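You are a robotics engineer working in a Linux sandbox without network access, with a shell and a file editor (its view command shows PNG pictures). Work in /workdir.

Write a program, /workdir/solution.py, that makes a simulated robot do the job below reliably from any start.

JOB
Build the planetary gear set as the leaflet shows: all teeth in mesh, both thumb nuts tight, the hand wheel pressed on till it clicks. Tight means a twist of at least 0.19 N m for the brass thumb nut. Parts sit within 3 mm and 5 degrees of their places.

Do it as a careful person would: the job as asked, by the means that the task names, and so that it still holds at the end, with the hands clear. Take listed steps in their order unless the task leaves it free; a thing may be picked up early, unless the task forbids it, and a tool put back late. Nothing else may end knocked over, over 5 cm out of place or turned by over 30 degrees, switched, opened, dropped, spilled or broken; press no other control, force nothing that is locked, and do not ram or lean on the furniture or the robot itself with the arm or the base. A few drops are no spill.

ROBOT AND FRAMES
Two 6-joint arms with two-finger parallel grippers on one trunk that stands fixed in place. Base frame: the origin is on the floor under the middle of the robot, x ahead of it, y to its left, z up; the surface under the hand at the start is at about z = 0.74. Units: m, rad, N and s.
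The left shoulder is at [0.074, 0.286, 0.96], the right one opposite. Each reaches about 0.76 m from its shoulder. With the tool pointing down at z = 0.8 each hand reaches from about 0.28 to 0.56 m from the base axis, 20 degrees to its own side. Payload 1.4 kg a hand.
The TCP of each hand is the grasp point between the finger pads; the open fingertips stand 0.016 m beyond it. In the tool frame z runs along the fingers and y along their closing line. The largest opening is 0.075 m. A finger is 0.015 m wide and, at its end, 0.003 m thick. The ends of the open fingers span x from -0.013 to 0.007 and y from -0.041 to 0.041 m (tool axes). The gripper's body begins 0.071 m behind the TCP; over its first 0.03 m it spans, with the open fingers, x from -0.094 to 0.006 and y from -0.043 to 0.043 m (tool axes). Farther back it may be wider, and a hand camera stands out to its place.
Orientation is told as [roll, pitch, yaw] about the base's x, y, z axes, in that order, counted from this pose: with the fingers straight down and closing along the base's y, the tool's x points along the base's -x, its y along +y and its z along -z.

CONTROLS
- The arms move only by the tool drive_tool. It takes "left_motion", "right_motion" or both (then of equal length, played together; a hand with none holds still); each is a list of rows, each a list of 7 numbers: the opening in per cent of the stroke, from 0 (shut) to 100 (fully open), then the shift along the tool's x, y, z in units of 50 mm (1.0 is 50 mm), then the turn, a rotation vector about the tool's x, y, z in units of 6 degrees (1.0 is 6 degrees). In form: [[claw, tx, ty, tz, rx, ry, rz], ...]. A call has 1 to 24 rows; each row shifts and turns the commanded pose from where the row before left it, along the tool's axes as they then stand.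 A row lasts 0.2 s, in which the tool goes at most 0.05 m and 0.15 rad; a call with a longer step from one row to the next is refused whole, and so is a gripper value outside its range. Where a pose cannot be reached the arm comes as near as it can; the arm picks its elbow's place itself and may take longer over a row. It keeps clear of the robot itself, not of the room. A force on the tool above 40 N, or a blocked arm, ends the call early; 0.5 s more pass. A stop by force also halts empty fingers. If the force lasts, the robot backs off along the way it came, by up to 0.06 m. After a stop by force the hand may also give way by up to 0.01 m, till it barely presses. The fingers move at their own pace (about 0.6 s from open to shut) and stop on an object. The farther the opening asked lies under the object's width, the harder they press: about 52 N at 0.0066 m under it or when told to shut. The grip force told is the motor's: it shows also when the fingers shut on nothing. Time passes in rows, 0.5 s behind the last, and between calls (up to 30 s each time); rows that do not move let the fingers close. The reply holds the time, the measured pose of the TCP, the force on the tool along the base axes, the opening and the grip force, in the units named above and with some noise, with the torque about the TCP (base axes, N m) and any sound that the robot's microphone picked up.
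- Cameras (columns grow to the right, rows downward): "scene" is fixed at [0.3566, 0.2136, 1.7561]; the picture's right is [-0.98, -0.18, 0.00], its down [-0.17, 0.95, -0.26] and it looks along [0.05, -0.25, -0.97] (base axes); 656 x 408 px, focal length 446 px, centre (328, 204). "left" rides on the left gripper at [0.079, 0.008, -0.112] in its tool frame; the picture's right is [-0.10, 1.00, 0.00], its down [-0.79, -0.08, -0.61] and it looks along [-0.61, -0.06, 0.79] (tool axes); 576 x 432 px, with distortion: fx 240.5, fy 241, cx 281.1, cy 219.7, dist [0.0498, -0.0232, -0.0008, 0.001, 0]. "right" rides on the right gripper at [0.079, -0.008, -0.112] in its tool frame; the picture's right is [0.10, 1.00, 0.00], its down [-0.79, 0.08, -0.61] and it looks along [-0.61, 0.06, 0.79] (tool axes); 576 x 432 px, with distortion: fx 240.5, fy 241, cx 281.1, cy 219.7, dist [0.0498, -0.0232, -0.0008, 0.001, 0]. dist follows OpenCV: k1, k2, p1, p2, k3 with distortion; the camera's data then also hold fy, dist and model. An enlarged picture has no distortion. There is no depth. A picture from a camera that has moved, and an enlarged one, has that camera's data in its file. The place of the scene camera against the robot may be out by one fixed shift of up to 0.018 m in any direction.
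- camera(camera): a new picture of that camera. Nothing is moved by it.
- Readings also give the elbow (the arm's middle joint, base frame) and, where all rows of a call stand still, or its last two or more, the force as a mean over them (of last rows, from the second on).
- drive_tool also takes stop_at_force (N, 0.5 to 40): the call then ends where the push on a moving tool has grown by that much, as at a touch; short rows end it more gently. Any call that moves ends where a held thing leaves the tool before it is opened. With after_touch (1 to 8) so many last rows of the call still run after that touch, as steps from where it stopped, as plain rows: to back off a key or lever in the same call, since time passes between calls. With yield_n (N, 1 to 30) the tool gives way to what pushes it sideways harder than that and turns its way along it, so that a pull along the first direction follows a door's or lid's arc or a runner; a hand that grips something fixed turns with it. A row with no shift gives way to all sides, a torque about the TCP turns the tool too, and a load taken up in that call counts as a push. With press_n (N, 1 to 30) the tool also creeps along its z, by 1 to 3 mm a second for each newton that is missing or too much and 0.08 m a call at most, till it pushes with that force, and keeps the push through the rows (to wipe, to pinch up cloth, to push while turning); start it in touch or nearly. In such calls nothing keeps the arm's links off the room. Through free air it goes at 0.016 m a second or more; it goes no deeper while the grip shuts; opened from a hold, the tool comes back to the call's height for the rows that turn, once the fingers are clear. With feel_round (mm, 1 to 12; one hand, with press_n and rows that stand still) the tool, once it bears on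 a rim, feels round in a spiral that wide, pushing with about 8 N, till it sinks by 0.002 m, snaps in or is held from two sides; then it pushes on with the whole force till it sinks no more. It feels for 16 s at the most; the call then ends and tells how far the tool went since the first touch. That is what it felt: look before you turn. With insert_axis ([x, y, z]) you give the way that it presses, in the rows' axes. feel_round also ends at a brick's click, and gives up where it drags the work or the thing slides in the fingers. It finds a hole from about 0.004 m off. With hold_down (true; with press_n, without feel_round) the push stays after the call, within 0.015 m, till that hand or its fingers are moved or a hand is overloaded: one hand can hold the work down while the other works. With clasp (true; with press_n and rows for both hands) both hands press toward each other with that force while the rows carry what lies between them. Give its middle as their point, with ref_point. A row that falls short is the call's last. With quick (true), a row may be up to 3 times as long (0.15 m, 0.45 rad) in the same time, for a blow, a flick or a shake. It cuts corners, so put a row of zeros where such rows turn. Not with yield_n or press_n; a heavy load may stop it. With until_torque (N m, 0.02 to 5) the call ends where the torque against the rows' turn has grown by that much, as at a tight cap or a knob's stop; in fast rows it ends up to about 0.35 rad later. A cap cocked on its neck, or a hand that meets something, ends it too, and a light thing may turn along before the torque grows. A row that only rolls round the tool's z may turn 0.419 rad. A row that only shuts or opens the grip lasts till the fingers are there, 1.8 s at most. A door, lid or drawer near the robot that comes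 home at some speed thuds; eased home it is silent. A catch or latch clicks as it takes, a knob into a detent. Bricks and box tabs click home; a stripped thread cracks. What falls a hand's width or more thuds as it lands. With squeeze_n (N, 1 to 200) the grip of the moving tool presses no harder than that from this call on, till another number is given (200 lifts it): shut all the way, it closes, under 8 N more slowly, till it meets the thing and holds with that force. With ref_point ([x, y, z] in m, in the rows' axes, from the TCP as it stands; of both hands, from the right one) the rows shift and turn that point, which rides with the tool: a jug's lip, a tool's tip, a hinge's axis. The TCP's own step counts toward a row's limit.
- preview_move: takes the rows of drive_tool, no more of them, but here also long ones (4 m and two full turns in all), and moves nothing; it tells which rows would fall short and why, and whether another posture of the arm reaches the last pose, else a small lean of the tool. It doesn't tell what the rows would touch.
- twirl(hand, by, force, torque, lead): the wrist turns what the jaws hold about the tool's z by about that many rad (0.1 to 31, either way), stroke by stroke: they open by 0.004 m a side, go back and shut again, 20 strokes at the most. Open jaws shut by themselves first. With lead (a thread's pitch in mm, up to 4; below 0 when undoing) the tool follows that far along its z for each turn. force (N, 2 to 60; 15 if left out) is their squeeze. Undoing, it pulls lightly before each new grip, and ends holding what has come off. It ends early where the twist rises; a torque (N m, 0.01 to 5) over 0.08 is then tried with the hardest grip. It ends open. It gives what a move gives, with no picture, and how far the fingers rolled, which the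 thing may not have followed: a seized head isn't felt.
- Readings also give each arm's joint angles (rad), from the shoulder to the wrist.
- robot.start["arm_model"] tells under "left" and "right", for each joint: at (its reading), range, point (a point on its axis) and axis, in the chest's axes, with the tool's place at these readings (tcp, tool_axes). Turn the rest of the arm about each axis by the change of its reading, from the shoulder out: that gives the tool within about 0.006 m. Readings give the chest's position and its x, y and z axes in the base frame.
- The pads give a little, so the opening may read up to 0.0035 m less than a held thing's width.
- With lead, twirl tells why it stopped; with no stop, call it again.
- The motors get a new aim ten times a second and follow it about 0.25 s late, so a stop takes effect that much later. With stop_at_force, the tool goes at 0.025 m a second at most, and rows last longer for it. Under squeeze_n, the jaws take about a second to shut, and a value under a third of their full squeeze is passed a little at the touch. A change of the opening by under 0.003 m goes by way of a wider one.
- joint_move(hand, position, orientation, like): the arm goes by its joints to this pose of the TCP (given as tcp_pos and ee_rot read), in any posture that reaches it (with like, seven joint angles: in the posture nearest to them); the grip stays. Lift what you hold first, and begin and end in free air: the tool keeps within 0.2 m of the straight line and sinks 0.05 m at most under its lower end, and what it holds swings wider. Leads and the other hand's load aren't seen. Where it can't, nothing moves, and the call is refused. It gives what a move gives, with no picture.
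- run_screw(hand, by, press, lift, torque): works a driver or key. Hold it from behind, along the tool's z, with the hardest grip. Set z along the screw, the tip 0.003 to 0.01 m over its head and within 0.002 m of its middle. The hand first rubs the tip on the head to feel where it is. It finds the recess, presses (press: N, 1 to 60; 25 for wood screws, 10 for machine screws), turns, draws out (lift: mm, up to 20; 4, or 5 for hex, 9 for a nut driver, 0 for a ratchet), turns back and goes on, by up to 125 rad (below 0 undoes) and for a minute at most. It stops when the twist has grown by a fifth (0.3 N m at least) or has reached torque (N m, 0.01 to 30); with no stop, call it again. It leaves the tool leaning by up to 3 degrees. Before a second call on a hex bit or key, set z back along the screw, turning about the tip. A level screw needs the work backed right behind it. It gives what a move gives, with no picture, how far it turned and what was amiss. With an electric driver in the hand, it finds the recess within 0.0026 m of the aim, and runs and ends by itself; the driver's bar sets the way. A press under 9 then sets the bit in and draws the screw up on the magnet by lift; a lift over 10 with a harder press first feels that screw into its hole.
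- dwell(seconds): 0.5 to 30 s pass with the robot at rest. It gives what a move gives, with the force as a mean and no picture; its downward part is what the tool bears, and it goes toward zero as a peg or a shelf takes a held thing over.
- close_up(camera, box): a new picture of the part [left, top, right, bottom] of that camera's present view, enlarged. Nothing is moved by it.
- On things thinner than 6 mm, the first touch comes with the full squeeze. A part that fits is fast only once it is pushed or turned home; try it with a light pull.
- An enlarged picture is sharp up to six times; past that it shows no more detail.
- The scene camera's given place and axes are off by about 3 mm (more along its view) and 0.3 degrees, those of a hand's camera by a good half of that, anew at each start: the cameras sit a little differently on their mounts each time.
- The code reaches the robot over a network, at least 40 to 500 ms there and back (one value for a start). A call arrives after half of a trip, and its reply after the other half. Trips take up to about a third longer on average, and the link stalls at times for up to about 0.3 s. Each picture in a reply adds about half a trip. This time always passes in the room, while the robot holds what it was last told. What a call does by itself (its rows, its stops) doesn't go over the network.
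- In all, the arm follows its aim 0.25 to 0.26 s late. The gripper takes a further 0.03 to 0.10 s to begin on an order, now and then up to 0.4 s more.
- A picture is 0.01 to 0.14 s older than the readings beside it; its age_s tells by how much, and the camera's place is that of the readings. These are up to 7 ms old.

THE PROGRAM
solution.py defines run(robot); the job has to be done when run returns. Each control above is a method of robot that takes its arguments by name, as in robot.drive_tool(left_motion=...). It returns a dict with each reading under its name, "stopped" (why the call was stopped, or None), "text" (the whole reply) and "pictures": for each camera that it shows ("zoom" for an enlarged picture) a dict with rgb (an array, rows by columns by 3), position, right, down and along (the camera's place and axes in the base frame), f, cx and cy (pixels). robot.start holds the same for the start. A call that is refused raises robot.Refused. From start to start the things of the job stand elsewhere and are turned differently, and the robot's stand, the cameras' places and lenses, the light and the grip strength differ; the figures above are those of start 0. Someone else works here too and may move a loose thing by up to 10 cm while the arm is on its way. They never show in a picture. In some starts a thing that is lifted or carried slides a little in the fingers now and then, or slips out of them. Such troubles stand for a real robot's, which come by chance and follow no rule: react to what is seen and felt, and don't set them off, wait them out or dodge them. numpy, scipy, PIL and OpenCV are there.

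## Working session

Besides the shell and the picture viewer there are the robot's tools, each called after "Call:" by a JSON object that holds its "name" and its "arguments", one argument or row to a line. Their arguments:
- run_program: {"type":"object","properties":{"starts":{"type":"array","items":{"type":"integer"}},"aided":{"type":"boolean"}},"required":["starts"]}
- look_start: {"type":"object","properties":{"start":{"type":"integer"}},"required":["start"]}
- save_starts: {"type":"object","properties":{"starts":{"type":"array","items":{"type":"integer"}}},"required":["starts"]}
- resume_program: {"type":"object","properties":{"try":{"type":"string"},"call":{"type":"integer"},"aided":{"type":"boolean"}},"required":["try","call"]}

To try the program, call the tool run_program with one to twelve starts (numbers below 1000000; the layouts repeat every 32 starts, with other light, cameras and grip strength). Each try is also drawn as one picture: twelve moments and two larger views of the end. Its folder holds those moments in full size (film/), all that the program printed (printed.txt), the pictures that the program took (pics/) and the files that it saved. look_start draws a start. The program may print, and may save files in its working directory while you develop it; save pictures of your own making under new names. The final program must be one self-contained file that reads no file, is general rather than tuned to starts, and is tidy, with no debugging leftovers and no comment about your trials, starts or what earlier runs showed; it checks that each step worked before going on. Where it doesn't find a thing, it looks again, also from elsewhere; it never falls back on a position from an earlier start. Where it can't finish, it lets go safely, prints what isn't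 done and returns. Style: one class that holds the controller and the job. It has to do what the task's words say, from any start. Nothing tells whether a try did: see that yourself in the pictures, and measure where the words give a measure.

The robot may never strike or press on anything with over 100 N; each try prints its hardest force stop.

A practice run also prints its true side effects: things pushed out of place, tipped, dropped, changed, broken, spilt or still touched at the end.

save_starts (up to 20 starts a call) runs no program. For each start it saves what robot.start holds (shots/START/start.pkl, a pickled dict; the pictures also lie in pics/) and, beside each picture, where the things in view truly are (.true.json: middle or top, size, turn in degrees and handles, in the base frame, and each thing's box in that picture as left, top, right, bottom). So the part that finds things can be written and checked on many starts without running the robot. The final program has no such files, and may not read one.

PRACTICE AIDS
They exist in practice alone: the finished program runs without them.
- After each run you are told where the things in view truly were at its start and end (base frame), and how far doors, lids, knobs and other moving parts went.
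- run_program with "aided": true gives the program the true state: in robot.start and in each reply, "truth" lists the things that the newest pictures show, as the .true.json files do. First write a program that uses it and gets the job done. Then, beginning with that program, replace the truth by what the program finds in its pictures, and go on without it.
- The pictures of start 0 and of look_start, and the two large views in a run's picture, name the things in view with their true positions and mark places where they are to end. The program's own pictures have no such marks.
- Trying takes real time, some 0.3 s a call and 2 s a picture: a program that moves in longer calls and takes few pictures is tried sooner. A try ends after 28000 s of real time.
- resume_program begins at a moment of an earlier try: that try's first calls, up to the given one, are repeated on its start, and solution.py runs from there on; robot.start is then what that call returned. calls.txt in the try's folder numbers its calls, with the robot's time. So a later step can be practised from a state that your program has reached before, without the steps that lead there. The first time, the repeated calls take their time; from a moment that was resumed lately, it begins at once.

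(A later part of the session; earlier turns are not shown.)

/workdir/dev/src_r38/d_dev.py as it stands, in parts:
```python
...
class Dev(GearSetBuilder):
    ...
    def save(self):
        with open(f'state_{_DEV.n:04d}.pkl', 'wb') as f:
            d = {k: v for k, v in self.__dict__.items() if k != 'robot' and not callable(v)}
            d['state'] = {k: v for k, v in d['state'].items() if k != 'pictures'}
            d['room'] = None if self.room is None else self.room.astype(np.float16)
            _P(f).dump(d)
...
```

```bash
cd /workdir && sed -n 1000,1440p solution.py
```

```text
            arm.mount = inv(self.reading(arm.name)) @ camera_pose(picture)
            arm.cast = colour_cast(self.hand_view(arm, [self.where(arm)[:3, 3]], 1.0))

    def on_plate(self, plate=None):
        """The fitted parts in the base frame."""
        plate = self.plate if plate is None else plate
        return [Record(kind=p.kind, pose=plate.pose @ p.pose) for p in self.fitted]

    def things(self, without=None):
        return [t for t in [self.plate, *self.loose, *self.on_plate()]
                if not (without and t.kind is without.kind and gap(t.pose, without.pose) < 0.012)]

    def held(self, arm):
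        return [Record(kind=arm.load.kind, pose=self.where(arm) @ arm.load.pose)] if arm.load else []

    def see_plate(self, arm):
        """Measures the plate with the hand's camera, and returns it as seen from this posture."""
        expected = Record(kind=plate_with(self.fitted), pose=self.plate.pose)
        for reach in (20, 50):
            view = self.hand_view(arm, corners(PLATE.solids, self.plate.pose), reach * MM / 2)
            sigma = (0.4 * reach, 0.4 * reach, 2, 0.3, 0.3, 4)
            seen = find(view, expected, sigma, reach * MM, self.loose + self.held(arm))
            if seen.share > 0.56 and seen.count > 80:
                self.plate.pose = level(seen.pose, TABLE)
                return seen
        raise RuntimeError("the plate is not where it was")

    def see_part(self, arm, part, reach):
        """Measures a part that is known to stand or to lie, and notes its pose as seen from this posture."""
        k, others, askew = part.kind, self.things(part), lean(part.pose) > DEG
        view = self.hand_view(arm, corners(k.solids, part.pose), reach)
        seen = find(view, part, (8, 8, 3, 3, 3, 3) if askew else (15, 15, 1, 0.4, 0.4, 5), reach, others)
        if not askew and (seen.share < 0.62 or (k is NUT and seen.pose[2, 3] < TABLE - 2.5 * MM)):
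            other = find_fallen(view, part, reach, others, part.pose)
            if other.share > 0.62 and lean(other.pose) > 8 * DEG:
                self.note_fall(k, other.pose)
                raise RuntimeError(f"the {k.name} has fallen over")
        if seen.share < 0.5 or seen.count < 40:
            raise RuntimeError(f"the {k.name} is not where it was")
        part.pose = seen.pose @ spin(-heading(inv(part.pose) @ seen.pose)) if askew else level(seen.pose)

    def see_load(self, arm, needed=True):
        """Measures how the part sits in the fingers."""
        k = arm.load.kind
        if abs(self.width(arm) - arm.load.width) > 3 * MM:
            self.lose_load(arm)
        expected, = self.held(arm)
        view = self.hand_view(arm, corners(k.solids, expected.pose), 0.008)
        seen = find(view, expected, (2, 2, 0.5, 1.5, 1.5, 4), 0.008)
        held = inv(view.tool) @ seen.pose
        sideways = (held @ inv(arm.load.pose))[1, 3]
        if seen.share > 0.45 and seen.count >= 18 and abs(sideways) < 3.5 * MM:
            arm.load.pose = held
        elif needed:
            raise RuntimeError(f"the {k.name} cannot be made out in the fingers")

    # ------------------------------------------------------------ taking stock

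    def missing(self, k):
        loads = [arm.load for arm in self.arms if arm.load]
        return len(k.seats) - sum(p.kind is k for p in self.fitted + self.loose + loads)

    def survey(self):
        """Finds the plate, the loose parts and the free table with the scene camera."""
        self.park(*self.arms)
        if self.scene.cast is None:
            self.scene.cast = colour_cast(self.scene_view([[0.3, -0.3, TABLE], [0.65, 0.45, TABLE]], 0.2))
        views = [self.scene_view([[x, y + dy, TABLE] for x in (0.17, 0.78) for dy in (0, 0.39)])
                 for y in (-0.55, -0.19, 0.17)]
        mat = cv2.morphologyEx(overhead(views, "mat", TABLE), cv2.MORPH_OPEN, disc(0.003))
        self.note_plate(views, mat)
        if self.plate is None:
            self.look_round(self.note_plate, lambda: self.plate)
            self.park(*self.arms)
        if self.plate is None:
            raise RuntimeError("the plate is not to be found")
        self.note_parts(views, mat)
        self.patches = {k.name: overhead(views, k.colour, TABLE + 0.015) for k in LEAFLET_ORDER}
        _, labels, boxes, _ = cv2.connectedComponentsWithStats(mat)
        patches = np.isin(labels, 1 + np.flatnonzero(boxes[1:, 4] > 0.2 * boxes[1:, 4].max()))
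        table = cv2.fillConvexPoly(np.zeros_like(mat), cv2.convexHull(cv2.findNonZero(np.uint8(patches))), 1)
        by_parts = distances(footprints(self.things())) < 0.035
        free = table & (cv2.morphologyEx(mat, cv2.MORPH_CLOSE, disc(0.006)) | by_parts)
        self.room = distances(free == 0)
        self.walls = cv2.morphologyEx(table - free, cv2.MORPH_OPEN, disc(0.02)) * (MAP_POINTS[..., 0] > 0.5)

    def nearby(self, thing):
        return min(radius(arm, thing.pose) for arm in self.arms) < 0.78

    def doubt(self, thing):
        return 0.25 * sum(d.kind is thing.kind and gap(d.pose, thing.pose) < 0.015 for d in self.doubted)

    def note_plate(self, views, mat):
        """Takes the likeliest find for the plate, unless that lies where it was measured."""
        known = self.plate
        finds = [f for f in spot(views, PLATE, mat)
                 if self.nearby(f) and (known is None or gap(f.pose, known.pose) < 0.18)]
        if finds:
            best = max(finds, key=lambda f: f.score - self.doubt(f))
            self.plate = known or best
            turn = wrap(heading(best.pose) - heading(self.plate.pose), math.pi)
            if gap(best.pose, self.plate.pose) > 0.014 or abs(turn) > 6 * DEG:
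                self.plate.pose = spin(heading(self.plate.pose) + turn, best.pose[:3, 3])

    def note_parts(self, views, mat):
        """Weighs new finds against the known loose parts, and keeps as many of each kind as are missing."""
        plate, eye = footprints([self.plate]), views[0].pose[:3, 3]
        options = [(p.score - 0.03, p, []) for p in self.loose]
        self.loose = []
        for f in [f for k in LEAFLET_ORDER if self.missing(k) > 0 for f in spot(views, k, mat | plate)]:
            f.score -= 0.25 * lookup(plate, f.pose[:3, 3]) + self.doubt(f)
            options.append((f.score, f, self.on_plate()))
        for score, f, rivals in sorted(options, key=lambda o: -o[0]):
            P = f.pose[:3, 3] + 5 * MM * UP
            taken = any(inside(t.kind.outline, apply(inv(level(t.pose, f.pose[2, 3])), P), 0.008)
                        or blocked(t.kind.solids, apply(inv(t.pose), [P]), apply(inv(t.pose), eye), 0.003)
                        for t in self.loose + rivals)
            if score > 0.2 and self.missing(f.kind) > 0 and self.nearby(f) and not taken:
                self.loose.append(f)

    def look_round(self, note, found):
        """Takes note of what the hands' cameras show from several places, till a thing is found."""
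        for arm, bearing in itertools.product(self.arms, (-35 * DEG, 10 * DEG)):
            if not found():
                self.set_jaws(arm, STROKE)
                self.travel(arm, from_cylinder(arm, [bearing * arm.side, 0.36, 0.97, 0, -0.2, 0]))
                self.tune_camera(arm)
                views = [self.hand_view(arm, [self.where(arm)[:3, 3]], 1.0)]
                note(views, overhead(views, "mat", TABLE))

    def seek(self, k):
        """The loose parts of a kind, best first; sought with the hands' cameras if the scene camera is in doubt."""
        self.look_round(self.note_parts, lambda: any(p.kind is k and p.score > 0.5 for p in self.loose))
        parts = [p for p in self.loose if p.kind is k]
        if not parts:
            raise RuntimeError(f"no {k.name} is to be found")
        return [p for p in parts if p.score > parts[0].score - 0.2]

    def measure_plate(self):
        """The plate's exact pose in the scene camera's view."""
        view = self.scene_view(corners(PLATE.solids, self.plate.pose), 0.03)
        seen = find(view, self.plate, (15, 15, 12, 0.3, 0.3, 4), 0.025, self.loose)
        if seen.share < 0.35:
            self.doubted.append(self.plate)
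            self.plate = None
            raise RuntimeError("the plate cannot be made out")
        return seen.pose

    # ------------------------------------------------------------ calibrating

    def calibrate(self):
        """Ties the scene camera and both arms to the plate, which must lie still meanwhile."""
        self.survey()
        for _ in range(2):
            before = self.measure_plate()
            self.scene.lift += TABLE - before[2, 3]
            self.plate.pose = level(before, TABLE)
        self.loose = []
        self.survey()
        self.plate.pose = level(before, TABLE)
        for arm in self.arms:
            self.calibrate_arm(arm)
        self.park(*self.arms)
        after = self.measure_plate()
        if gap(before, after) > 4 * MM or turn_between(before, after) > 2 * DEG:
            raise RuntimeError("the plate was moved")
        self.calibrated = True

    def plate_in_camera(self, arm, errors, q):
        return inv(true_pose(arm.base, errors, q) @ arm.mount @ twist(errors[15:])) @ self.plate.pose

    @staticmethod
    def mismatch(A, B):
        D = inv(A) @ B
        return np.r_[D[:3, 3] / (0.6 * MM), rotvec(D) / (0.15 * DEG)]

    def lookouts(self, arm, count):
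        """Postures that see the plate and together tell most about the arm's errors."""
        random = np.random.default_rng(0)
        outline = corners(PLATE.solids[:1], self.plate.pose)
        hand = np.vstack([finger_points(STROKE), arm.body])
        options = []
        for _ in range(6000):
            c = random.uniform([-1.1, 0.28, 0.83, -1.8, -0.8, -0.35], [0.4, 0.58, 0.98, 1.8, 0.25, 0.35])
            T = from_cylinder(arm, c * [arm.side, 1, 1, 1, 1, 1])
            X = apply(inv(T @ arm.mount), outline)
            u, P = X[:, :2] / np.maximum(X[:, 2:], 0.01), apply(T, hand)
            if (np.abs(u).max(0) < [0.95, 0.8]).all() and u[:, 1].mean() < -0.05 and X[:, 2].mean() < 0.42 \
                    and (P.min(0) > [0.2, -1, TRANSIT + 0.012]).all() and reaches(arm, T) \
                    and not lookup(self.walls, P + [0.03, 0, 0]).any():
                q = joints_for(arm, T)
                usual = self.plate_in_camera(arm, arm.errors, q)
                J = np.array([self.mismatch(usual, self.plate_in_camera(arm, arm.errors + e, q))
                              for e in np.diag(ARM_ERRORS) / 100]) * 100
                options.append(Record(q=q, gain=J @ J.T, offset=np.linalg.norm(u.mean(0) - [0, -0.35])))
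                if len(options) == 150:
                    break
        if len(options) < count:
            raise RuntimeError(f"the {arm.name} camera cannot get a view of the plate")
        chosen = [min(options, key=lambda o: o.offset + abs(o.q[5]) / 4)]
        while len(chosen) < count:
            known = np.eye(len(ARM_ERRORS)) + sum(o.gain for o in chosen)
            fresh = [o for o in options if not any(o is c for c in chosen)]
            chosen.append(max(fresh, key=lambda o: np.linalg.slogdet(known + o.gain)[1]))
        return [o.q for o in chosen[:1] + sorted(chosen[1:], key=lambda o: o.q[5])]

    def calibrate_arm(self, arm):
        sights = []

        def residuals(errors):
            return np.concatenate([errors / ARM_ERRORS] + [
                self.mismatch(seen, self.plate_in_camera(arm, errors, q)) for q, seen in sights])

        arm.opening, arm.errors = STROKE, np.zeros(len(ARM_ERRORS))
        for q in self.lookouts(arm, 12):
            T = true_pose(arm.base, arm.errors, q)
            self.travel(arm, T, rest=3)
            self.tune_camera(arm)
            reach = 0.07 if len(sights) < 4 else 0.03
            view = self.hand_view(arm, corners(PLATE.solids, self.plate.pose), reach * 0.6)
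            seen = find(view, self.plate, (25, 25, 25, 3, 3, 4), reach)
            seen = fit(view, PLATE, seen.pose, (9, 9, 9, 3, 3, 3), coarse=())
            if seen.share > 0.55:
                sights.append((view.q, inv(view.pose) @ seen.pose))
                arm.errors = least_squares(residuals, arm.errors, x_scale=ARM_ERRORS, loss="soft_l1", f_scale=2).x
        if len(sights) < 7 or np.median(np.abs(residuals(arm.errors))) > 1.5:
            arm.errors = np.zeros(len(ARM_ERRORS))
            raise RuntimeError(f"the {arm.name} arm could not be calibrated")

    # ------------------------------------------------------------ planning

    def obstacles(self, things, floor=TABLE - 0.01, margin=MARGIN):
        """Height maps of the things, the stand and the leaflet, widened by the margin and by an ample one."""
        image = np.float32(np.maximum.reduce([heights(things, floor), STAND, self.walls * (TABLE + 0.3)]))
        return Record(maps=[cv2.dilate(image, disc(r)) for r in (margin, 0.0075)], margin=margin)

    def effort(self, arm, T, top, widths, obstacles):
        """How awkward it is to come down from the height top to the tool pose T; infinite if impossible."""
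        if radius(arm, T) > 0.72 or not reaches(arm, T) or not reaches(arm, raised(T, top - T[2, 3])):
            return math.inf
        P = apply(T, np.vstack([arm.body - [0, 0, -0.003]] + [finger_points(w) for w in widths]))
        narrow, ample = (bool((lookup(image, P) > P[:, 2] - MM).any()) for image in obstacles.maps)
        crowding = TABLE + 0.008 - P[:len(arm.body), 2].min()
        if narrow or crowding > 0.0095:
            return math.inf
        q = joints_for(arm, T)
        stretch = 5 * max(0, 0.8 - q[2]) + 25 * max(0, 0.55 - q[2]) + max(0, crowding) / MM
        return 3 * ample + stretch + 0.3 * abs(q[5]) + 4 * max(0, abs(q[5]) - 1.5) + 30 * abs(T[2, 1])

    def holds(self, k, places, obstacles, max_tilt=60, keys=None, turned=True):
        """For each way to grip a part, the easiest of these places or their turned likenesses."""
        if keys is None:
            keys = itertools.product(range(2), range(len(k.handles)), [t for t in TILTS if abs(t) <= max_tilt])
        places = [P @ turn for P in places for turn in (turns(k) if turned else [np.eye(4)])]
        found = {}
        for key in keys:
            arm, (handle, width), tilt = self.arms[key[0]], k.handles[key[1]], key[2]
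            G = grasp(handle, tilt * DEG)
            opening = opening_for(width, obstacles.margin)
            widths = (0,) if k is HOOK else (opening,) if k is PLATE else (width, opening)
            top = TRANSIT + G[2, 3] if turned else TRANSIT
            failures = self.failed.count((k.name, key[0], tilt))
            dislike = max(tilt / 10, -tilt / 5) + 40 * abs(handle[0, 3]) + failures ** 2
            for P in places:
                cost = self.effort(arm, P @ G, top, widths, obstacles) + dislike
                if cost < found.get(key, (math.inf,))[0]:
                    found[key] = cost, P
        return found

    def pair(self, k, sources, targets):
        """The easiest grip that serves both at a source and at a target, or None."""
        keys = [key for key in sources if key in targets]
        if not keys:
            return None
        key = min(keys, key=lambda key: sources[key][0] + targets[key][0])
        handle, width = k.handles[key[1]]
        return Record(key=key, arm=self.arms[key[0]], grasp=grasp(handle, key[2] * DEG), width=width,
                      source=sources[key][1], target=targets[key][1], cost=sources[key][0] + targets[key][0])

    def surroundings(self, part):
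        """The obstacles to a grip on a part. The finger tips may just touch what it lies on."""
        floor = corners(part.kind.solids, part.pose)[:, 2].min() - 2.5 * MM
        return self.obstacles(self.things(part), floor, self.margin)

    def sources(self, part, keys=None):
        return self.holds(part.kind, [part.pose], self.surroundings(part), keys=keys)

    def turning_grip(self, part, obstacles):
        """The grip on a lying part with which a tilt of the hand brings it nearest to upright."""
        k, angle = part.kind, lean(part.pose) / DEG
        direction = math.atan2(part.pose[1, 2], part.pose[0, 2])
        ways = [(z, width, yaw, width < k.radius) for z, width in k.belts
                for yaw in range(0, 360, 10 if angle > 168 else 180)]
        ways += [(k.height / 2, k.height, yaw, False) for yaw in (90, 270) if abs(angle - 90) < 12]
        best = Record(cost=math.inf)
        for i, (z, width, yaw, neck), depth, tilt in itertools.product(range(2), ways, (5.5, 3.5, 2), TURNING_TILTS):
            arm = self.arms[i]
            T = grasp(spin(direction + yaw * DEG, apply(part.pose, z * UP) - depth * MM * UP), tilt * DEG)
            cost = self.effort(arm, T, TRANSIT + 0.02, (width, opening_for(width, obstacles.margin)), obstacles)
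            if cost < best.cost and not (neck and overhangs(part, T, width)):
                cost += min(outlook(k, inv(T) @ part.pose, end) + abs(end) / 40 for end in TURNING_TILTS) + 10 * neck
                cost += abs(tilt) / 40 + (6 - depth) ** 2 / 4 + 2 * self.failed.count((k.name, i, tilt)) ** 2
                if cost < best.cost:
                    best = Record(cost=cost, key=(i, None, tilt), arm=arm, grasp=inv(part.pose) @ T, width=width)
        return best

    def blockers(self, part):
        """The loose parts that are in the way of the easiest grip on a part."""
        k = part.kind
        free = self.holds(k, [part.pose], self.obstacles([self.plate, *self.on_plate()]))
        return [p for key in sorted(free, key=lambda key: free[key][0])[:1] for p in self.loose if p is not part
                and not self.holds(k, [free[key][1]], self.obstacles([p]), keys=[key], turned=False)]

    def open_seats(self, k):
        """The free places of a kind on the plate, turned so that the teeth will mesh."""
        sun = [heading(p.pose) for p in self.fitted if p.kind is SUN]
        phases = sun + [15 * DEG - heading(p.pose) for p in self.fitted if p.kind is PLANET]
        phase = np.angle(np.exp(12j * np.array(phases)).sum()) / 12
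        angle = 15 * DEG - phase if k is PLANET else 5 * DEG - phase / 3 if k is RING else 0
        return [seat @ spin(angle) for seat in k.seats
                if not any(p.kind is k and gap(p.pose, seat) < 0.01 for p in self.fitted)]

    def seat_holds(self, k):
        """The best few ways to hold a part on its free seats."""
        seats = [self.plate.pose @ seat for seat in self.open_seats(k)]
        found = self.holds(k, seats, self.obstacles(self.things()), 30)
        least = min((cost for cost, _ in found.values()), default=0)
        return {key: hold for key, hold in found.items() if hold[0] < least + 5}

    def free_spot(self, part, sources, keep_out=(), onward=None):
        """Holds at a free place that the part can be carried to, and from there to the onward holds."""
        k = part.kind
        others = self.things(part)
        obstacles = self.obstacles(others)
        space = np.minimum(distances(footprints(others + list(keep_out))), self.room + 0.005)
        spots = []
        for x, y, a in itertools.product(np.arange(0.2, 0.62, 0.02), np.arange(-0.54, 0.55, 0.02),
                                         [0] if k.outline.round else np.arange(0, 180, 22.5) * DEG):
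            T = spin(a, [x, y, TABLE])
            if lookup(space, T[:3, 3]) > 0.018 and (room := clearance(space, k, T)) > 0.018:
                far = min(radius(arm, T) for arm in self.arms)
                spots.append((gap(T, self.plate.pose) + 0.3 * gap(T, part.pose) + 3 * max(0, far - 0.44)
                              - 3 * min(room, 0.045), T))
        options = []
        for rank, T in sorted(spots, key=lambda s: s[0]):
            if any(gap(T, o[2]) < 0.03 for o in options if k.outline.round):
                continue
            there = self.holds(k, [T], obstacles, keys=sources)
            if first := self.pair(k, sources, there):
                second = first if onward is None else self.pair(k, self.holds(k, [T], obstacles, keys=onward), onward)
                options.append((20 * rank + first.cost + (second.cost if second else 100), there, T))
            if sum(o[0] < 100 for o in options) >= 5 or len(options) > 80:
                break
        if not options:
            raise RuntimeError(f"there is no free place that the {k.name} can be taken to")
        return min(options, key=lambda o: o[0])[1]

    # ------------------------------------------------------------ handling parts

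    def pick(self, part, targets):
        """Grips and lifts a part in a way that suits one of the targets. Returns the plan."""
        k, plan = part.kind, None
        self.loose = [p for p in self.loose if p is not part]
        for _ in range(4):
            old, plan = plan, self.pair(k, self.sources(part, targets), targets)
            if plan is None:
                self.loose.append(Record(kind=k, pose=level(part.pose), score=1.05))
                raise RuntimeError(f"the {k.name} needs another grip")
            arm, T = plan.arm, plan.source @ plan.grasp
            if old and old.arm is arm and gap(T, self.where(arm)) < 0.012 and turn_between(T, self.where(arm)) < 0.5:
                break
            self.approach(k, plan, T)
            try:
                self.see_part(arm, part, 0.025)
            except RuntimeError:
                self.doubted.append(part)
                self.trial = None
                raise
        part.pose = plan.source
        self.take(part, plan)
        return plan

    def approach(self, k, plan, T):
        """Takes the open hand to a look from above the tool pose T."""
        plan.arm.opening, self.trial = STROKE, (k.name, plan.key[0], plan.key[2])
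        self.travel(plan.arm, self.aloft(plan.arm, T))

    def take(self, part, plan):
        """Grips the part that lies under the hand, and lifts it a little."""
        k, arm, T = part.kind, plan.arm, part.pose @ plan.grasp
        arm.opening, self.margin = opening_for(plan.width, self.margin), MARGIN
        self.drive(arm, [self.aloft(arm, T)], rest=2)
        self.drive(arm, [raised(T, HOVER)], pace=0.02, rest=1)
        self.see_part(arm, part, 0.006)
        self.come_down(arm, part.pose @ plan.grasp)
        self.set_jaws(arm, 0)
        if abs(self.width(arm) - plan.width) > 4 * MM:
            raise RuntimeError(f"the fingers did not close on the {k.name}")
        arm.load = Record(kind=k, pose=inv(self.where(arm)) @ part.pose, width=self.width(arm))
        self.drive(arm, [raised(self.where(arm), 0.02)], pace=0.007, rest=1)
        self.see_load(arm, needed=False)

    def lower(self, arm, T, entry):
        """Lowers the tool gently to T; from entry above it on, the load is in touch. Returns whether it got there."""
        def height():
            return self.where(arm)[2, 3] - T[2, 3]

        lead = self.descend(arm, raised(T, entry), (6, 3.5, 1.5))
        load, step = arm.load, 4.5 * MM
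        sway = min(0.17, 3.5 * MM / load.kind.radius)
        while (before := height()) > 1.2 * MM:
            aim = max(before - step, -2.5 * MM)
            self.drive(arm, [raised(T, aim)], lead, pace=0.0025)
            step = 0.011 if height() < entry - 3 * MM else 4.5 * MM
            for push, angles in ((2.5, [0]), (3.5, [sway, -sway, 0])):
                if height() > max(before - 2.5 * MM, 1.2 * MM):
                    here = raised(T, height() - MM) @ load.pose
                    self.drive(arm, [here @ spin(a) @ inv(load.pose) for a in angles], lead, pace=0.003, push=push)
            if height() > before - 1.5 * MM:
                break
        return height() < 2.2 * MM

    def release(self, arm):
        self.relax(arm)
        self.set_jaws(arm, arm.load.width + 0.011)
        arm.load = None
        self.drive(arm, [self.aloft(arm, self.where(arm), TRANSIT - 0.008)], pace=0.012, rest=2)

    def put_down(self, arm, place):
        """Sets the load down on the table."""
        k, T = arm.load.kind, place @ inv(arm.load.pose)
        self.travel(arm, self.aloft(arm, T))
        self.see_load(arm, needed=False)
        if lean(place) > 4 * DEG:
            place = resting(k, T @ arm.load.pose)
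        T = place @ inv(arm.load.pose)
        self.drive(arm, [raised(T, 0.014)], pace=0.02)
        self.descend(arm, T, (8, 3.5, -2.5))
        if lean(place) > 4 * DEG:
            self.note_fall(k, place)
        self.loose.append(Record(kind=k, pose=level(place @ pose(k.height / 2 * UP), TABLE), score=0.8))
```

```bash
cd /workdir && sed -n 1440,1862p solution.py
```

```text
        self.loose.append(Record(kind=k, pose=level(place @ pose(k.height / 2 * UP), TABLE), score=0.8))
        self.release(arm)

    def set_aside(self, part, keep_out=(), onward=None):
        plan = self.pick(part, self.free_spot(part, self.sources(part), keep_out, onward))
        self.put_down(plan.arm, plan.target)

    def unload(self, arm):
        """Puts the load down at a free place, as near to upright as the hand can lean."""
        k, grip, widths = arm.load.kind, arm.load.pose, [opening_for(arm.load.width)]
        obstacles = self.obstacles(self.things())
        space = np.minimum(distances(footprints(self.things())), self.room)
        stances = list(itertools.product(range(-72, 40, 6), np.arange(0.26, 0.65, 0.03), range(-90, 91, 45)))
        options = []
        for tilt in sorted(TURNING_TILTS, key=lambda tilt: outlook(k, grip, tilt) + abs(tilt) / 40)[:3]:
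            height = -corners(k.solids, tool_pose([0, 0, 0], pitch=-tilt * DEG) @ grip)[:, 2].min() + TABLE
            for bearing, r, yaw in stances:
                T = from_cylinder(arm, [bearing * arm.side * DEG, r, height, yaw * DEG, -tilt * DEG, 0])
                if lookup(space, T[:3, 3]) > 0.018 and (room := clearance(space, k, T @ grip)) > 0.018:
                    cost = self.effort(arm, T, TRANSIT + 0.02, widths, obstacles) + abs(tilt) / 40 + abs(yaw) / 90
                    cost += outlook(k, grip, tilt) - 120 * min(room, 0.06) + 8 * gap(T, self.where(arm))
                    options.append((cost, tilt, T @ grip))
        options = sorted((o for o in options if math.isfinite(o[0])), key=lambda o: o[0])
        if not options:
            raise RuntimeError(f"there is no free place that the {k.name} can be taken to")
        if outlook(k, grip, options[0][1]) > 15 and k.belts:
            options = [(cost + self.turning_grip(Record(kind=k, pose=place), obstacles).cost, tilt, place)
                       for cost, tilt, place in options[:20] + options[20:400:6]]
        self.put_down(arm, min(options, key=lambda o: o[0])[2])

    def retrieve(self, fallen):
        """Looks how a fallen part lies. Unless it stands on the table, it is taken there and turned toward upright."""
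        k = fallen.kind
        fallen.tries += 1
        finds = [p for p in self.loose if p.kind is k and all(gap(p.pose, T) > 0.012 for T in fallen.others)]
        finds += newcomers(k, fallen.before, self.patches[k.name]) if k.belts else []
        finds.append(Record(kind=k, pose=level(fallen.pose, TABLE), score=0.5))
        part = max(finds, key=lambda p: p.score - 2 * gap(p.pose, fallen.pose) - self.doubt(p))
        self.loose = [p for p in self.loose if not any(p is f for f in finds)]
        free = self.holds(k, [part.pose], self.obstacles([]))
        plan = self.pair(k, free, free)
        if plan is None:
            raise RuntimeError(f"the {k.name} has fallen out of reach")
        self.approach(k, plan, plan.source @ plan.grasp)
        view = self.hand_view(plan.arm, corners(k.solids, part.pose), 0.035)
        seen = find_fallen(view, part, 0.035, self.things(), fallen.pose)
        if seen.share < 0.64 - 0.04 * fallen.tries or seen.count < 40:
            self.doubted.append(part)
            raise RuntimeError(f"the {k.name} is not where it fell")
        fallen.pose = part.pose = seen.pose if lean(seen.pose) > 5 * DEG else level(seen.pose)
        if lean(part.pose) < DEG and part.pose[2, 3] < TABLE + 0.006:
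            self.loose.append(Record(kind=k, pose=part.pose, score=1))
        elif lean(part.pose) < 30 * DEG and (sources := self.sources(part)):
            self.pick(part, sources)
        elif (plan := self.turning_grip(part, self.surroundings(part))).cost < math.inf:
            self.approach(k, plan, part.pose @ plan.grasp)
            self.see_part(plan.arm, part, 0.015)
            self.take(part, plan)
        elif near := [p for p in self.loose if gap(p.pose, part.pose) < p.kind.radius + 0.06 and self.sources(p)]:
            self.set_aside(min(near, key=lambda p: gap(p.pose, part.pose) - p.kind.radius))
            return
        else:
            self.margin = 0
            raise RuntimeError(f"the {k.name} cannot be gripped as it has fallen")
        self.fallen = [f for f in self.fallen if f is not fallen]

    def align(self, arm, seat):
        """Brings the load close over its seat. Returns the tool's pose for the part set on it."""
        def aim(needed):
            self.see_load(arm, needed)
            return self.see_plate(arm).pose @ seat @ inv(arm.load.pose)

        self.travel(arm, self.aloft(arm, self.plate.pose @ seat @ inv(arm.load.pose)))
        T = aim(False)
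        hover = arm.load.kind.entry + 0.011
        above = max(hover, self.where(arm, arm.command)[2, 3] - T[2, 3])
        self.drive(arm, [raised(T, above), raised(T, hover)], pace=0.012, rest=1)
        return aim(True)

    def insert(self, arm, seat):
        """Puts the load on its seat and leaves it gripped. Where it catches, it is lifted and tried a little aside."""
        k = arm.load.kind
        for look in range(3):
            T = self.align(arm, seat)
            angles = to_cylinder(arm, T)[0] + math.pi * (1 + look / 3 + np.arange(3) * 2 / 3)
            for shift in [(0, 0), *polar((1.2 + 0.6 * look) * MM, angles)]:
                if self.lower(arm, pose([*shift, k.proud]) @ T, k.entry - k.proud):
                    return
                self.drive(arm, [raised(self.where(arm), 3 * MM), raised(T, k.entry + 0.012)], pace=0.005)
        self.failed.append(self.trial)
        raise RuntimeError(f"the {k.name} does not go on")

    def fit_part(self, k):
        """Takes one part of a kind to its place, or does what is needed first."""
        parts, targets = self.seek(k), self.seat_holds(k)
        if not targets:
            raise RuntimeError(f"the place of the {k.name} is out of reach")
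        plans = [(plan.cost, i) for i, p in enumerate(parts)
                 if (plan := self.pair(k, self.sources(p, targets), targets))]
        if not plans:
            self.fetch(parts, targets)
            return
        plate = self.plate.pose
        plan = self.pick(parts[min(plans)[1]], targets)
        seat = inv(plate) @ plan.target
        clicks = self.clicks
        self.insert(plan.arm, seat)
        if k is WHEEL:
            self.press_home(plan.arm, clicks)
        self.release(plan.arm)
        part = Record(kind=k, pose=raised(seat, k.proud * (k is NUT)), seat=seat, home=k is not NUT)
        self.fitted.append(part)
        if not self.sits(plan.arm, part):
            self.fitted.pop()
            self.note_fall(k, self.plate.pose @ part.pose)
            raise RuntimeError(f"the {k.name} does not sit in its place")

    def fetch(self, parts, targets):
        """Brings one of the parts nearer to where a single grip will take it to a target."""
        k = parts[0].kind
        if movable := [p for p in parts if self.sources(p)]:
            self.set_aside(movable[0], onward=targets)
        elif blockers := [b for p in parts for b in self.blockers(p) if self.sources(b)]:
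            self.set_aside(blockers[0])
        elif k is BRIDGE:
            self.hook_bridge(parts[0])
        elif self.margin:
            self.margin = 0
        else:
            self.loose = [p for p in self.loose if p is not parts[0]]
            self.doubted.append(parts[0])
            raise RuntimeError(f"the {k.name} cannot be gripped as it lies")

    def sits(self, arm, newest):
        """Looks whether a part sits in its place on the plate, and notes how the gears stand."""
        plate = self.see_plate(arm)
        parts = self.on_plate(plate)
        view = self.hand_view(arm, np.vstack([corners(p.kind.solids, p.pose) for p in parts]), 0.004)
        for part, known in zip(parts, self.fitted):
            others = [Record(kind=PLATE, pose=plate.pose)] + [p for p in parts if p is not part]
            fits = [fit(view, part.kind, raised(part.pose, lift * MM), (0.5, 0.5, 1, 0.5, 0.5, 3), others)
                    for lift in (range(0, 13, 3) if known is newest else [0])]
            seen = max(fits, key=lambda seen: seen.share - 20 * (seen.pose - part.pose)[2, 3])
            offset = inv(part.pose) @ seen.pose
            if seen.share > 0.6 and seen.count > 60 and part.kind in (SUN, PLANET):
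                known.pose = known.pose @ spin(heading(offset))
            if known is newest:
                enough = 0.3 if part.kind is SLEEVE else 0.5
                verdict = seen.shown < 40 or (seen.share > enough and offset[2, 3] < 4 * MM)
        return verdict

    # ------------------------------------------------------------ fastening

    def plan_stroke(self, nut):
        """The arm and the tool's poses, counted from the nut's place, for the best clockwise stroke."""
        place = self.nut_place(nut)
        obstacles = self.obstacles(self.things(Record(kind=NUT, pose=place)))
        options = []
        for (i, arm), tilt in itertools.product(enumerate(self.arms), (0, 15, 30)):
            circle = [grasp(spin(-STEP * n, 6 * MM * UP), tilt * DEG) for n in range(46)] * 2
            costs = [self.effort(arm, place @ G, (place @ G)[2, 3] + HOVER, [NUT_OPENING], obstacles) for G in circle]
            for first in range(46):
                run = list(itertools.takewhile(math.isfinite, costs[first:first + 24]))
                if len(run) > 5:
                    cost = max(run) + tilt / 10 - len(run) + self.failed.count(("stroke", i, tilt)) ** 2
                    options.append((cost, i, tilt, circle[first:first + len(run)]))
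        if not options:
            raise RuntimeError("the thumb nut is out of reach")
        _, i, tilt, arc = min(options, key=lambda o: o[0])
        self.trial = "stroke", i, tilt
        return self.arms[i], arc

    def nut_place(self, nut):
        return pose((self.plate.pose @ nut.pose)[:3, 3])

    def torque(self, arm):
        """The clockwise twist that the hand keeps up."""
        return np.mean([self.call("dwell", seconds=0.5)[arm.name + "_moment"][2] for _ in range(3)])

    def stroke(self, arm, nut, end):
        """Turns the gripped nut clockwise by an angle, slowly once it draws up. Returns whether it is tight."""
        axis, start = self.nut_place(nut), self.where(arm)

        def turned(angle):
            return axis @ spin(-angle, [0, 0, -PITCH * angle / math.tau]) @ inv(axis) @ start

        angle, slow, strained, read, tight = 0, 0, 0, 0, False
        while angle < end - 0.02 and not tight:
            if slow:
                step = 0.12 if read < TIGHT / 2 else 0.05
                angle, strained = min(end, angle + step), strained + step * (read > TIGHT * 0.75)
                self.drive(arm, [turned(angle)], push=3 + 15 * max(read, 0), squeeze_n=FULL_SQUEEZE)
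            elif self.drive(arm, [turned(a) for a in np.arange(end, angle + 0.01, -STEP)[::-1]],
                            push=3, until_torque=0.2)["stopped"]:
                angle = max(angle, wrap(heading(start) - heading(self.where(arm)) - end / 2) + end / 2)
            else:
                angle = end
            read = self.state[arm.name + "_moment"][2]
            slow = 3 if read > 0.12 or not slow else slow - 1
            # A twist that holds level for long is turning the plate, and will rise no more.
            enough = TIGHT - 0.05 * (strained > 0.45)
            tight = read > enough - 0.03 and self.torque(arm) > enough
        nut.pose[2, 3] = max(nut.seat[2, 3], nut.pose[2, 3] - PITCH * angle / math.tau)
        return tight

    def tighten(self, nut):
        """Runs a nut down its post, stroke by stroke, till it is tight or has drawn out of reach."""
        arm, arc = self.plan_stroke(nut)
        span = STEP * (len(arc) - 1)
        arm.opening = STROKE
        self.travel(arm, self.aloft(arm, self.nut_place(nut) @ arc[0]))
        self.see_plate(arm)
        arm.opening = NUT_OPENING
        self.drive(arm, [raised(self.nut_place(nut) @ arc[0], HOVER)], pace=0.01, rest=2)
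        self.come_down(arm, self.nut_place(nut) @ arc[0])
        for _ in range(int(1.4 * NUT.proud / PITCH * math.tau / span) + 1):
            self.see_plate(arm)
            path = [self.nut_place(nut) @ G for G in arc]
            if min(joints_for(arm, T)[2] for T in path) < 0.25:
                return
            self.settle(arm, path[0], slack=1.7)
            # A light grip gives way, so that the plate is not dragged about while the nut runs free.
            free = nut.pose[2, 3] - nut.seat[2, 3] > PITCH * span / math.tau
            self.set_jaws(arm, 0, LIGHT_SQUEEZE if free else FULL_SQUEEZE)
            if abs(self.width(arm) - NUT.handles[0][1]) > 4 * MM:
                raise RuntimeError("the fingers did not close on the thumb nut")
            tight = self.stroke(arm, nut, span)
            self.relax(arm)
            self.set_jaws(arm, NUT_OPENING)
            if tight:
                self.drive(arm, [self.aloft(arm, self.where(arm))], pace=0.012, rest=2)
                counted, nut.pose = nut.pose[2, 3] - nut.seat[2, 3] < 2 * MM, nut.seat.copy()
                nut.home = self.sits(arm, nut) or counted
                return
            self.drive(arm, path[::-1], rest=1)
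        raise RuntimeError("the thumb nut does not tighten")

    def press_home(self, arm, clicks):
        """Presses the gripped hand wheel down till one more click has been heard."""
        for push in (5, 10, 15, 20, 25):
            self.drive(arm, [self.where(arm)], push=push, pace=0.004, rest=1)
            if self.clicks > clicks and push >= 10:
                return
        raise RuntimeError("the hand wheel does not click")

    # ------------------------------------------------------------ bringing things within reach

    def strain(self, T):
        """How far beyond the arms' easy reach a plate at T lies."""
        posts = np.array([[radius(arm, T @ seat) for arm in self.arms] for seat in NUT.seats])
        middle = np.array([radius(arm, T) for arm in self.arms])
        return (8 * np.maximum(posts.min(1) - 0.45, 0).sum() + 1.5 * np.maximum(middle - 0.45, 0).sum()
                + np.maximum(posts - 0.53, 0).sum())

    def sweep(self, goal):
        """The plate at steps along its straight way to the goal."""
        T = self.plate.pose
        return [Record(kind=PLATE, pose=pose(p, T[:3, :3])) for p in np.linspace(T[:3, 3], goal[:3, 3], 7)]

    def in_the_way(self, goal, margin):
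        ways = np.array([inv(step.pose) for step in self.sweep(goal)[1:]])
        found = []
        for part in self.loose:
            P = corners(part.kind.solids[:1], part.pose)[::2]
            P = np.einsum("nij,kj->nki", ways[:, :3, :3], P) + ways[:, None, :3, 3]
            if inside(PLATE.solids[0], P * [1, 1, 0], margin).any():
                found.append(part)
        return found

    def work_place(self):
        """The best place for the plate: in easy reach, well on the table, and with little in the way."""
        T = self.plate.pose
        best = self.strain(T) - 0.03, T
        for x, y in itertools.product(np.arange(0.3, 0.52, 0.01), np.arange(-0.2, 0.2, 0.01)):
            goal = pose([x, y, TABLE], T[:3, :3])
            cost = self.strain(goal) + 0.3 * gap(goal, T)
            if cost < best[0] and lookup(self.room, corners(PLATE.solids[:1], goal)).min() > 0.012:
                cost += 0.04 * len(self.in_the_way(goal, 0.02))
                best = min(best, (cost, goal), key=lambda b: b[0])
        return best[1]

    def bring_plate(self):
        """One step toward having the plate within easy reach. Returns whether it is there."""
        goal = self.work_place()
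        distance = gap(goal, self.plate.pose)
        if distance < 0.018:
            return True
        blockers = self.in_the_way(goal, 0.012)
        if blockers:
            self.set_aside(min(blockers, key=lambda p: p.kind.radius), self.sweep(goal))
        else:
            self.drag(self.plate, PLATE, (goal - self.plate.pose)[:3, 3] * min(1, 0.11 / distance))
        return False

    def hook_bridge(self, bridge):
        """Draws a bridge that cannot be gripped to the nearest place where it can."""
        others = self.things(bridge)
        obstacles = self.obstacles(others)
        space = np.minimum(distances(footprints(others)), self.room)
        outline = corners(BRIDGE.solids, bridge.pose)
        hooks = self.holds(HOOK, [bridge.pose], obstacles, turned=False)
        options = []
        for length, angle in itertools.product(np.arange(0.03, 0.22, 0.02), np.arange(0, 360, 15) * DEG):
            shift = np.r_[polar(length, angle)[0], 0]
            clearances = [lookup(space, outline + shift * t).min() for t in np.linspace(0, 1, 12)]
            if min(clearances) >= min(clearances[0], 0.005) and clearances[-1] > 0.012:
                goal = pose(shift) @ bridge.pose
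                grips = self.holds(BRIDGE, [goal], obstacles)
                if grips and self.holds(HOOK, [goal], obstacles, keys=hooks, turned=False):
                    options.append((30 * length + min(cost for cost, _ in grips.values()), shift))
        if not options:
            self.margin = 0
            raise RuntimeError("the bridge cannot be drawn within reach")
        self.drag(bridge, HOOK, min(options, key=lambda o: o[0])[1])

    def drag(self, thing, k, shift):
        """Slides the plate by one of its pins, or the bridge by its hole."""
        def look():
            return self.see_plate(arm) if k is PLATE else self.see_part(arm, thing, 0.025)

        for _ in range(2):
            ends = [thing, Record(kind=k, pose=pose(shift) @ thing.pose)]
            plan = self.pair(k, *(self.holds(k, [p.pose], self.obstacles(self.things(thing) + [p] * (k is PLATE)),
                                             turned=False) for p in ends))
            if plan is None:
                raise RuntimeError(f"the {k.name} cannot be got hold of")
            arm = plan.arm
            self.approach(k, plan, thing.pose @ plan.grasp)
            look()
            T = thing.pose @ plan.grasp
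            if gap(T, self.where(arm)) < 0.015:
                break
        opening = arm.opening = opening_for(plan.width) if k is PLATE else 0
        self.drive(arm, [self.aloft(arm, T)], rest=2)
        self.drive(arm, [raised(T, HOVER)], pace=0.02, rest=1)
        look()
        T = thing.pose @ plan.grasp
        self.come_down(arm, T)
        self.set_jaws(arm, 0)
        if abs(self.width(arm) - plan.width) > 3 * MM:
            raise RuntimeError(f"the fingers did not get hold of the {k.name}")
        start = self.where(arm)
        self.drive(arm, [pose(shift * t) @ T for t in np.linspace(0, 1, 6)], pace=0.008)
        self.drive(arm, [pose(shift) @ T], np.clip(self.lead(arm) * [1, 1, 0], -0.015, 0.015), pace=0.008)
        self.relax(arm)
        thing.pose = pose((self.where(arm) - start)[:3, 3] * [1, 1, 0]) @ thing.pose
        self.set_jaws(arm, opening)
        self.drive(arm, [self.aloft(arm, self.where(arm))], pace=0.015, rest=2)
        look()

    # ------------------------------------------------------------ the whole

    def step(self):
        """Does the next thing that is to be done. Returns whether the gear set is finished."""
        if not self.calibrated:
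            self.calibrate()
            return False
        for arm in self.arms:
            if arm.load:
                self.unload(arm)
        self.survey()
        slack = [p for p in self.fitted if not p.home]
        wanted = [k for k in LEAFLET_ORDER if self.open_seats(k)]
        self.fallen = [f for f in self.fallen if f.tries < 5]
        if self.fallen:
            self.retrieve(self.fallen[-1])
        elif slack:
            self.tighten(slack[0])
        elif not wanted:
            return True
        elif self.fitted or self.bring_plate():
            self.fit_part(wanted[0])
        return False

    def recover(self):
        """Gets the hands clear of the work after a step has failed."""
        for arm in self.arms:
            if not arm.parked:
                self.relax(arm)
                if arm.load is None:
                    self.set_jaws(arm, min(STROKE, self.width(arm) + 0.01))
                self.drive(arm, [self.aloft(arm, self.where(arm))], pace=0.01)

    def attempt(self, step):
        """Runs a step, after clearing up what the one before has left. Returns its result, or None if it fails."""
        self.trial = None
        try:
            if self.upset:
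                self.upset = False
                self.recover()
            return step()
        except (RuntimeError, ValueError, cv2.error, self.robot.Refused) as trouble:
            print(f"A step has failed: {trouble}.")
            self.failed.append(self.trial)
            self.troubles += 1
            self.upset = True
            return None

    def let_go(self):
        """Puts down what the hands hold and takes them out of the way."""
        for arm in self.arms:
            if arm.load:
                self.unload(arm)
        self.park(*self.arms)
        return True

    def build(self):
        for _ in range(90):
            if self.attempt(self.step):
                print("The gear set is built.")
                return
            if self.troubles > 24:
                break
        for _ in range(3):
            if self.attempt(self.let_go):
                break
        undone = [f"{len(self.open_seats(k))} x {k.name} to be fitted" for k in LEAFLET_ORDER if self.open_seats(k)]
        undone += [f"a {p.kind.name} to be tightened" for p in self.fitted if not p.home]
        print("Not done:", ", ".join(undone or ["the last check"]))


def run(robot):
    GearSetBuilder(robot).build()
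```

```bash
cd /workdir && ls runs/038_start330/pics | grep -v json | tail -60 | tr '\n' ' '; ls runs/038_start330/film
```

```text
609_zoom.png 611_zoom.png 614_zoom.png 621_zoom.png 623_zoom.png 624_zoom.png 626_zoom.png 627_zoom.png 639_zoom.png 640_zoom.png 642_zoom.png 643_zoom.png 644_zoom.png 648_zoom.png 654_zoom.png 661_zoom.png 670_zoom.png 679_zoom.png 687_zoom.png 697_zoom.png 707_zoom.png 717_zoom.png 727_zoom.png 738_zoom.png 748_zoom.png 758_zoom.png 769_zoom.png 794_zoom.png 795_zoom.png 799_zoom.png 800_zoom.png 801_zoom.png 804_zoom.png 807_zoom.png 816_zoom.png 818_zoom.png 819_zoom.png 821_zoom.png 822_zoom.png 831_zoom.png 832_zoom.png 835_zoom.png 836_zoom.png 837_zoom.png 840_zoom.png 848_zoom.png 856_zoom.png 864_zoom.png 874_zoom.png 883_zoom.png 894_zoom.png 903_zoom.png 913_zoom.png 923_zoom.png 934_zoom.png 944_zoom.png 954_zoom.png 963_zoom.png 993_zoom.png 994_zoom.png 00_0s.png
01_59s.png
02_126s.png
03_212s.png
04_345s.png
05_532s.png
06_737s.png
07_972s.png
08_1196s.png
09_1479s.png
10_1825s.png
11_2174s.png
```

```bash
cd /workdir && ls runs/038_start330/pics | grep -v json | sort -n | tail -45 | tr '\n' ' '; python3 - <<'E'
import glob,os,json,re
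from PIL import Image, ImageDraw
fs=sorted(glob.glob('runs/038_start330/pics/*_zoom.png'),key=lambda f:int(os.path.basename(f).split('_')[0]))
fs=[f for f in fs if int(os.path.basename(f).split('_')[0])>=790]
print(len(fs))
W,H=256,192
cols=6
im=Image.new('RGB',(cols*W,((len(fs)+cols-1)//cols)*H))
for i,f in enumerate(fs):
    p=Image.open(f).convert('RGB').resize((W,H)); ImageDraw.Draw(p).text((3,3),os.path.basename(f),fill=(255,255,0))
    im.paste(p,((i%cols)*W,(i//cols)*H))
im.save('/tmp/m330.png'); print(im.size)
E
```

```text
840_zoom.png 848_zoom.png 856_zoom.png 864_zoom.png 874_zoom.png 883_zoom.png 894_zoom.png 903_zoom.png 913_zoom.png 923_zoom.png 934_zoom.png 944_zoom.png 954_zoom.png 963_zoom.png 993_zoom.png 994_zoom.png 1001_zoom.png 1002_zoom.png 1003_zoom.png 1006_zoom.png 1011_zoom.png 1042_zoom.png 1043_zoom.png 1047_zoom.png 1048_zoom.png 1049_zoom.png 1052_zoom.png 1055_zoom.png 1061_zoom.png 1063_zoom.png 1073_zoom.png 1074_zoom.png 1075_zoom.png 1078_zoom.png 1081_zoom.png 1088_zoom.png 1090_zoom.png 1091_zoom.png 1093_zoom.png 1094_zoom.png 1105_zoom.png 1106_zoom.png 1109_zoom.png 1110_zoom.png 1111_zoom.png 62
(1536, 2112)
```

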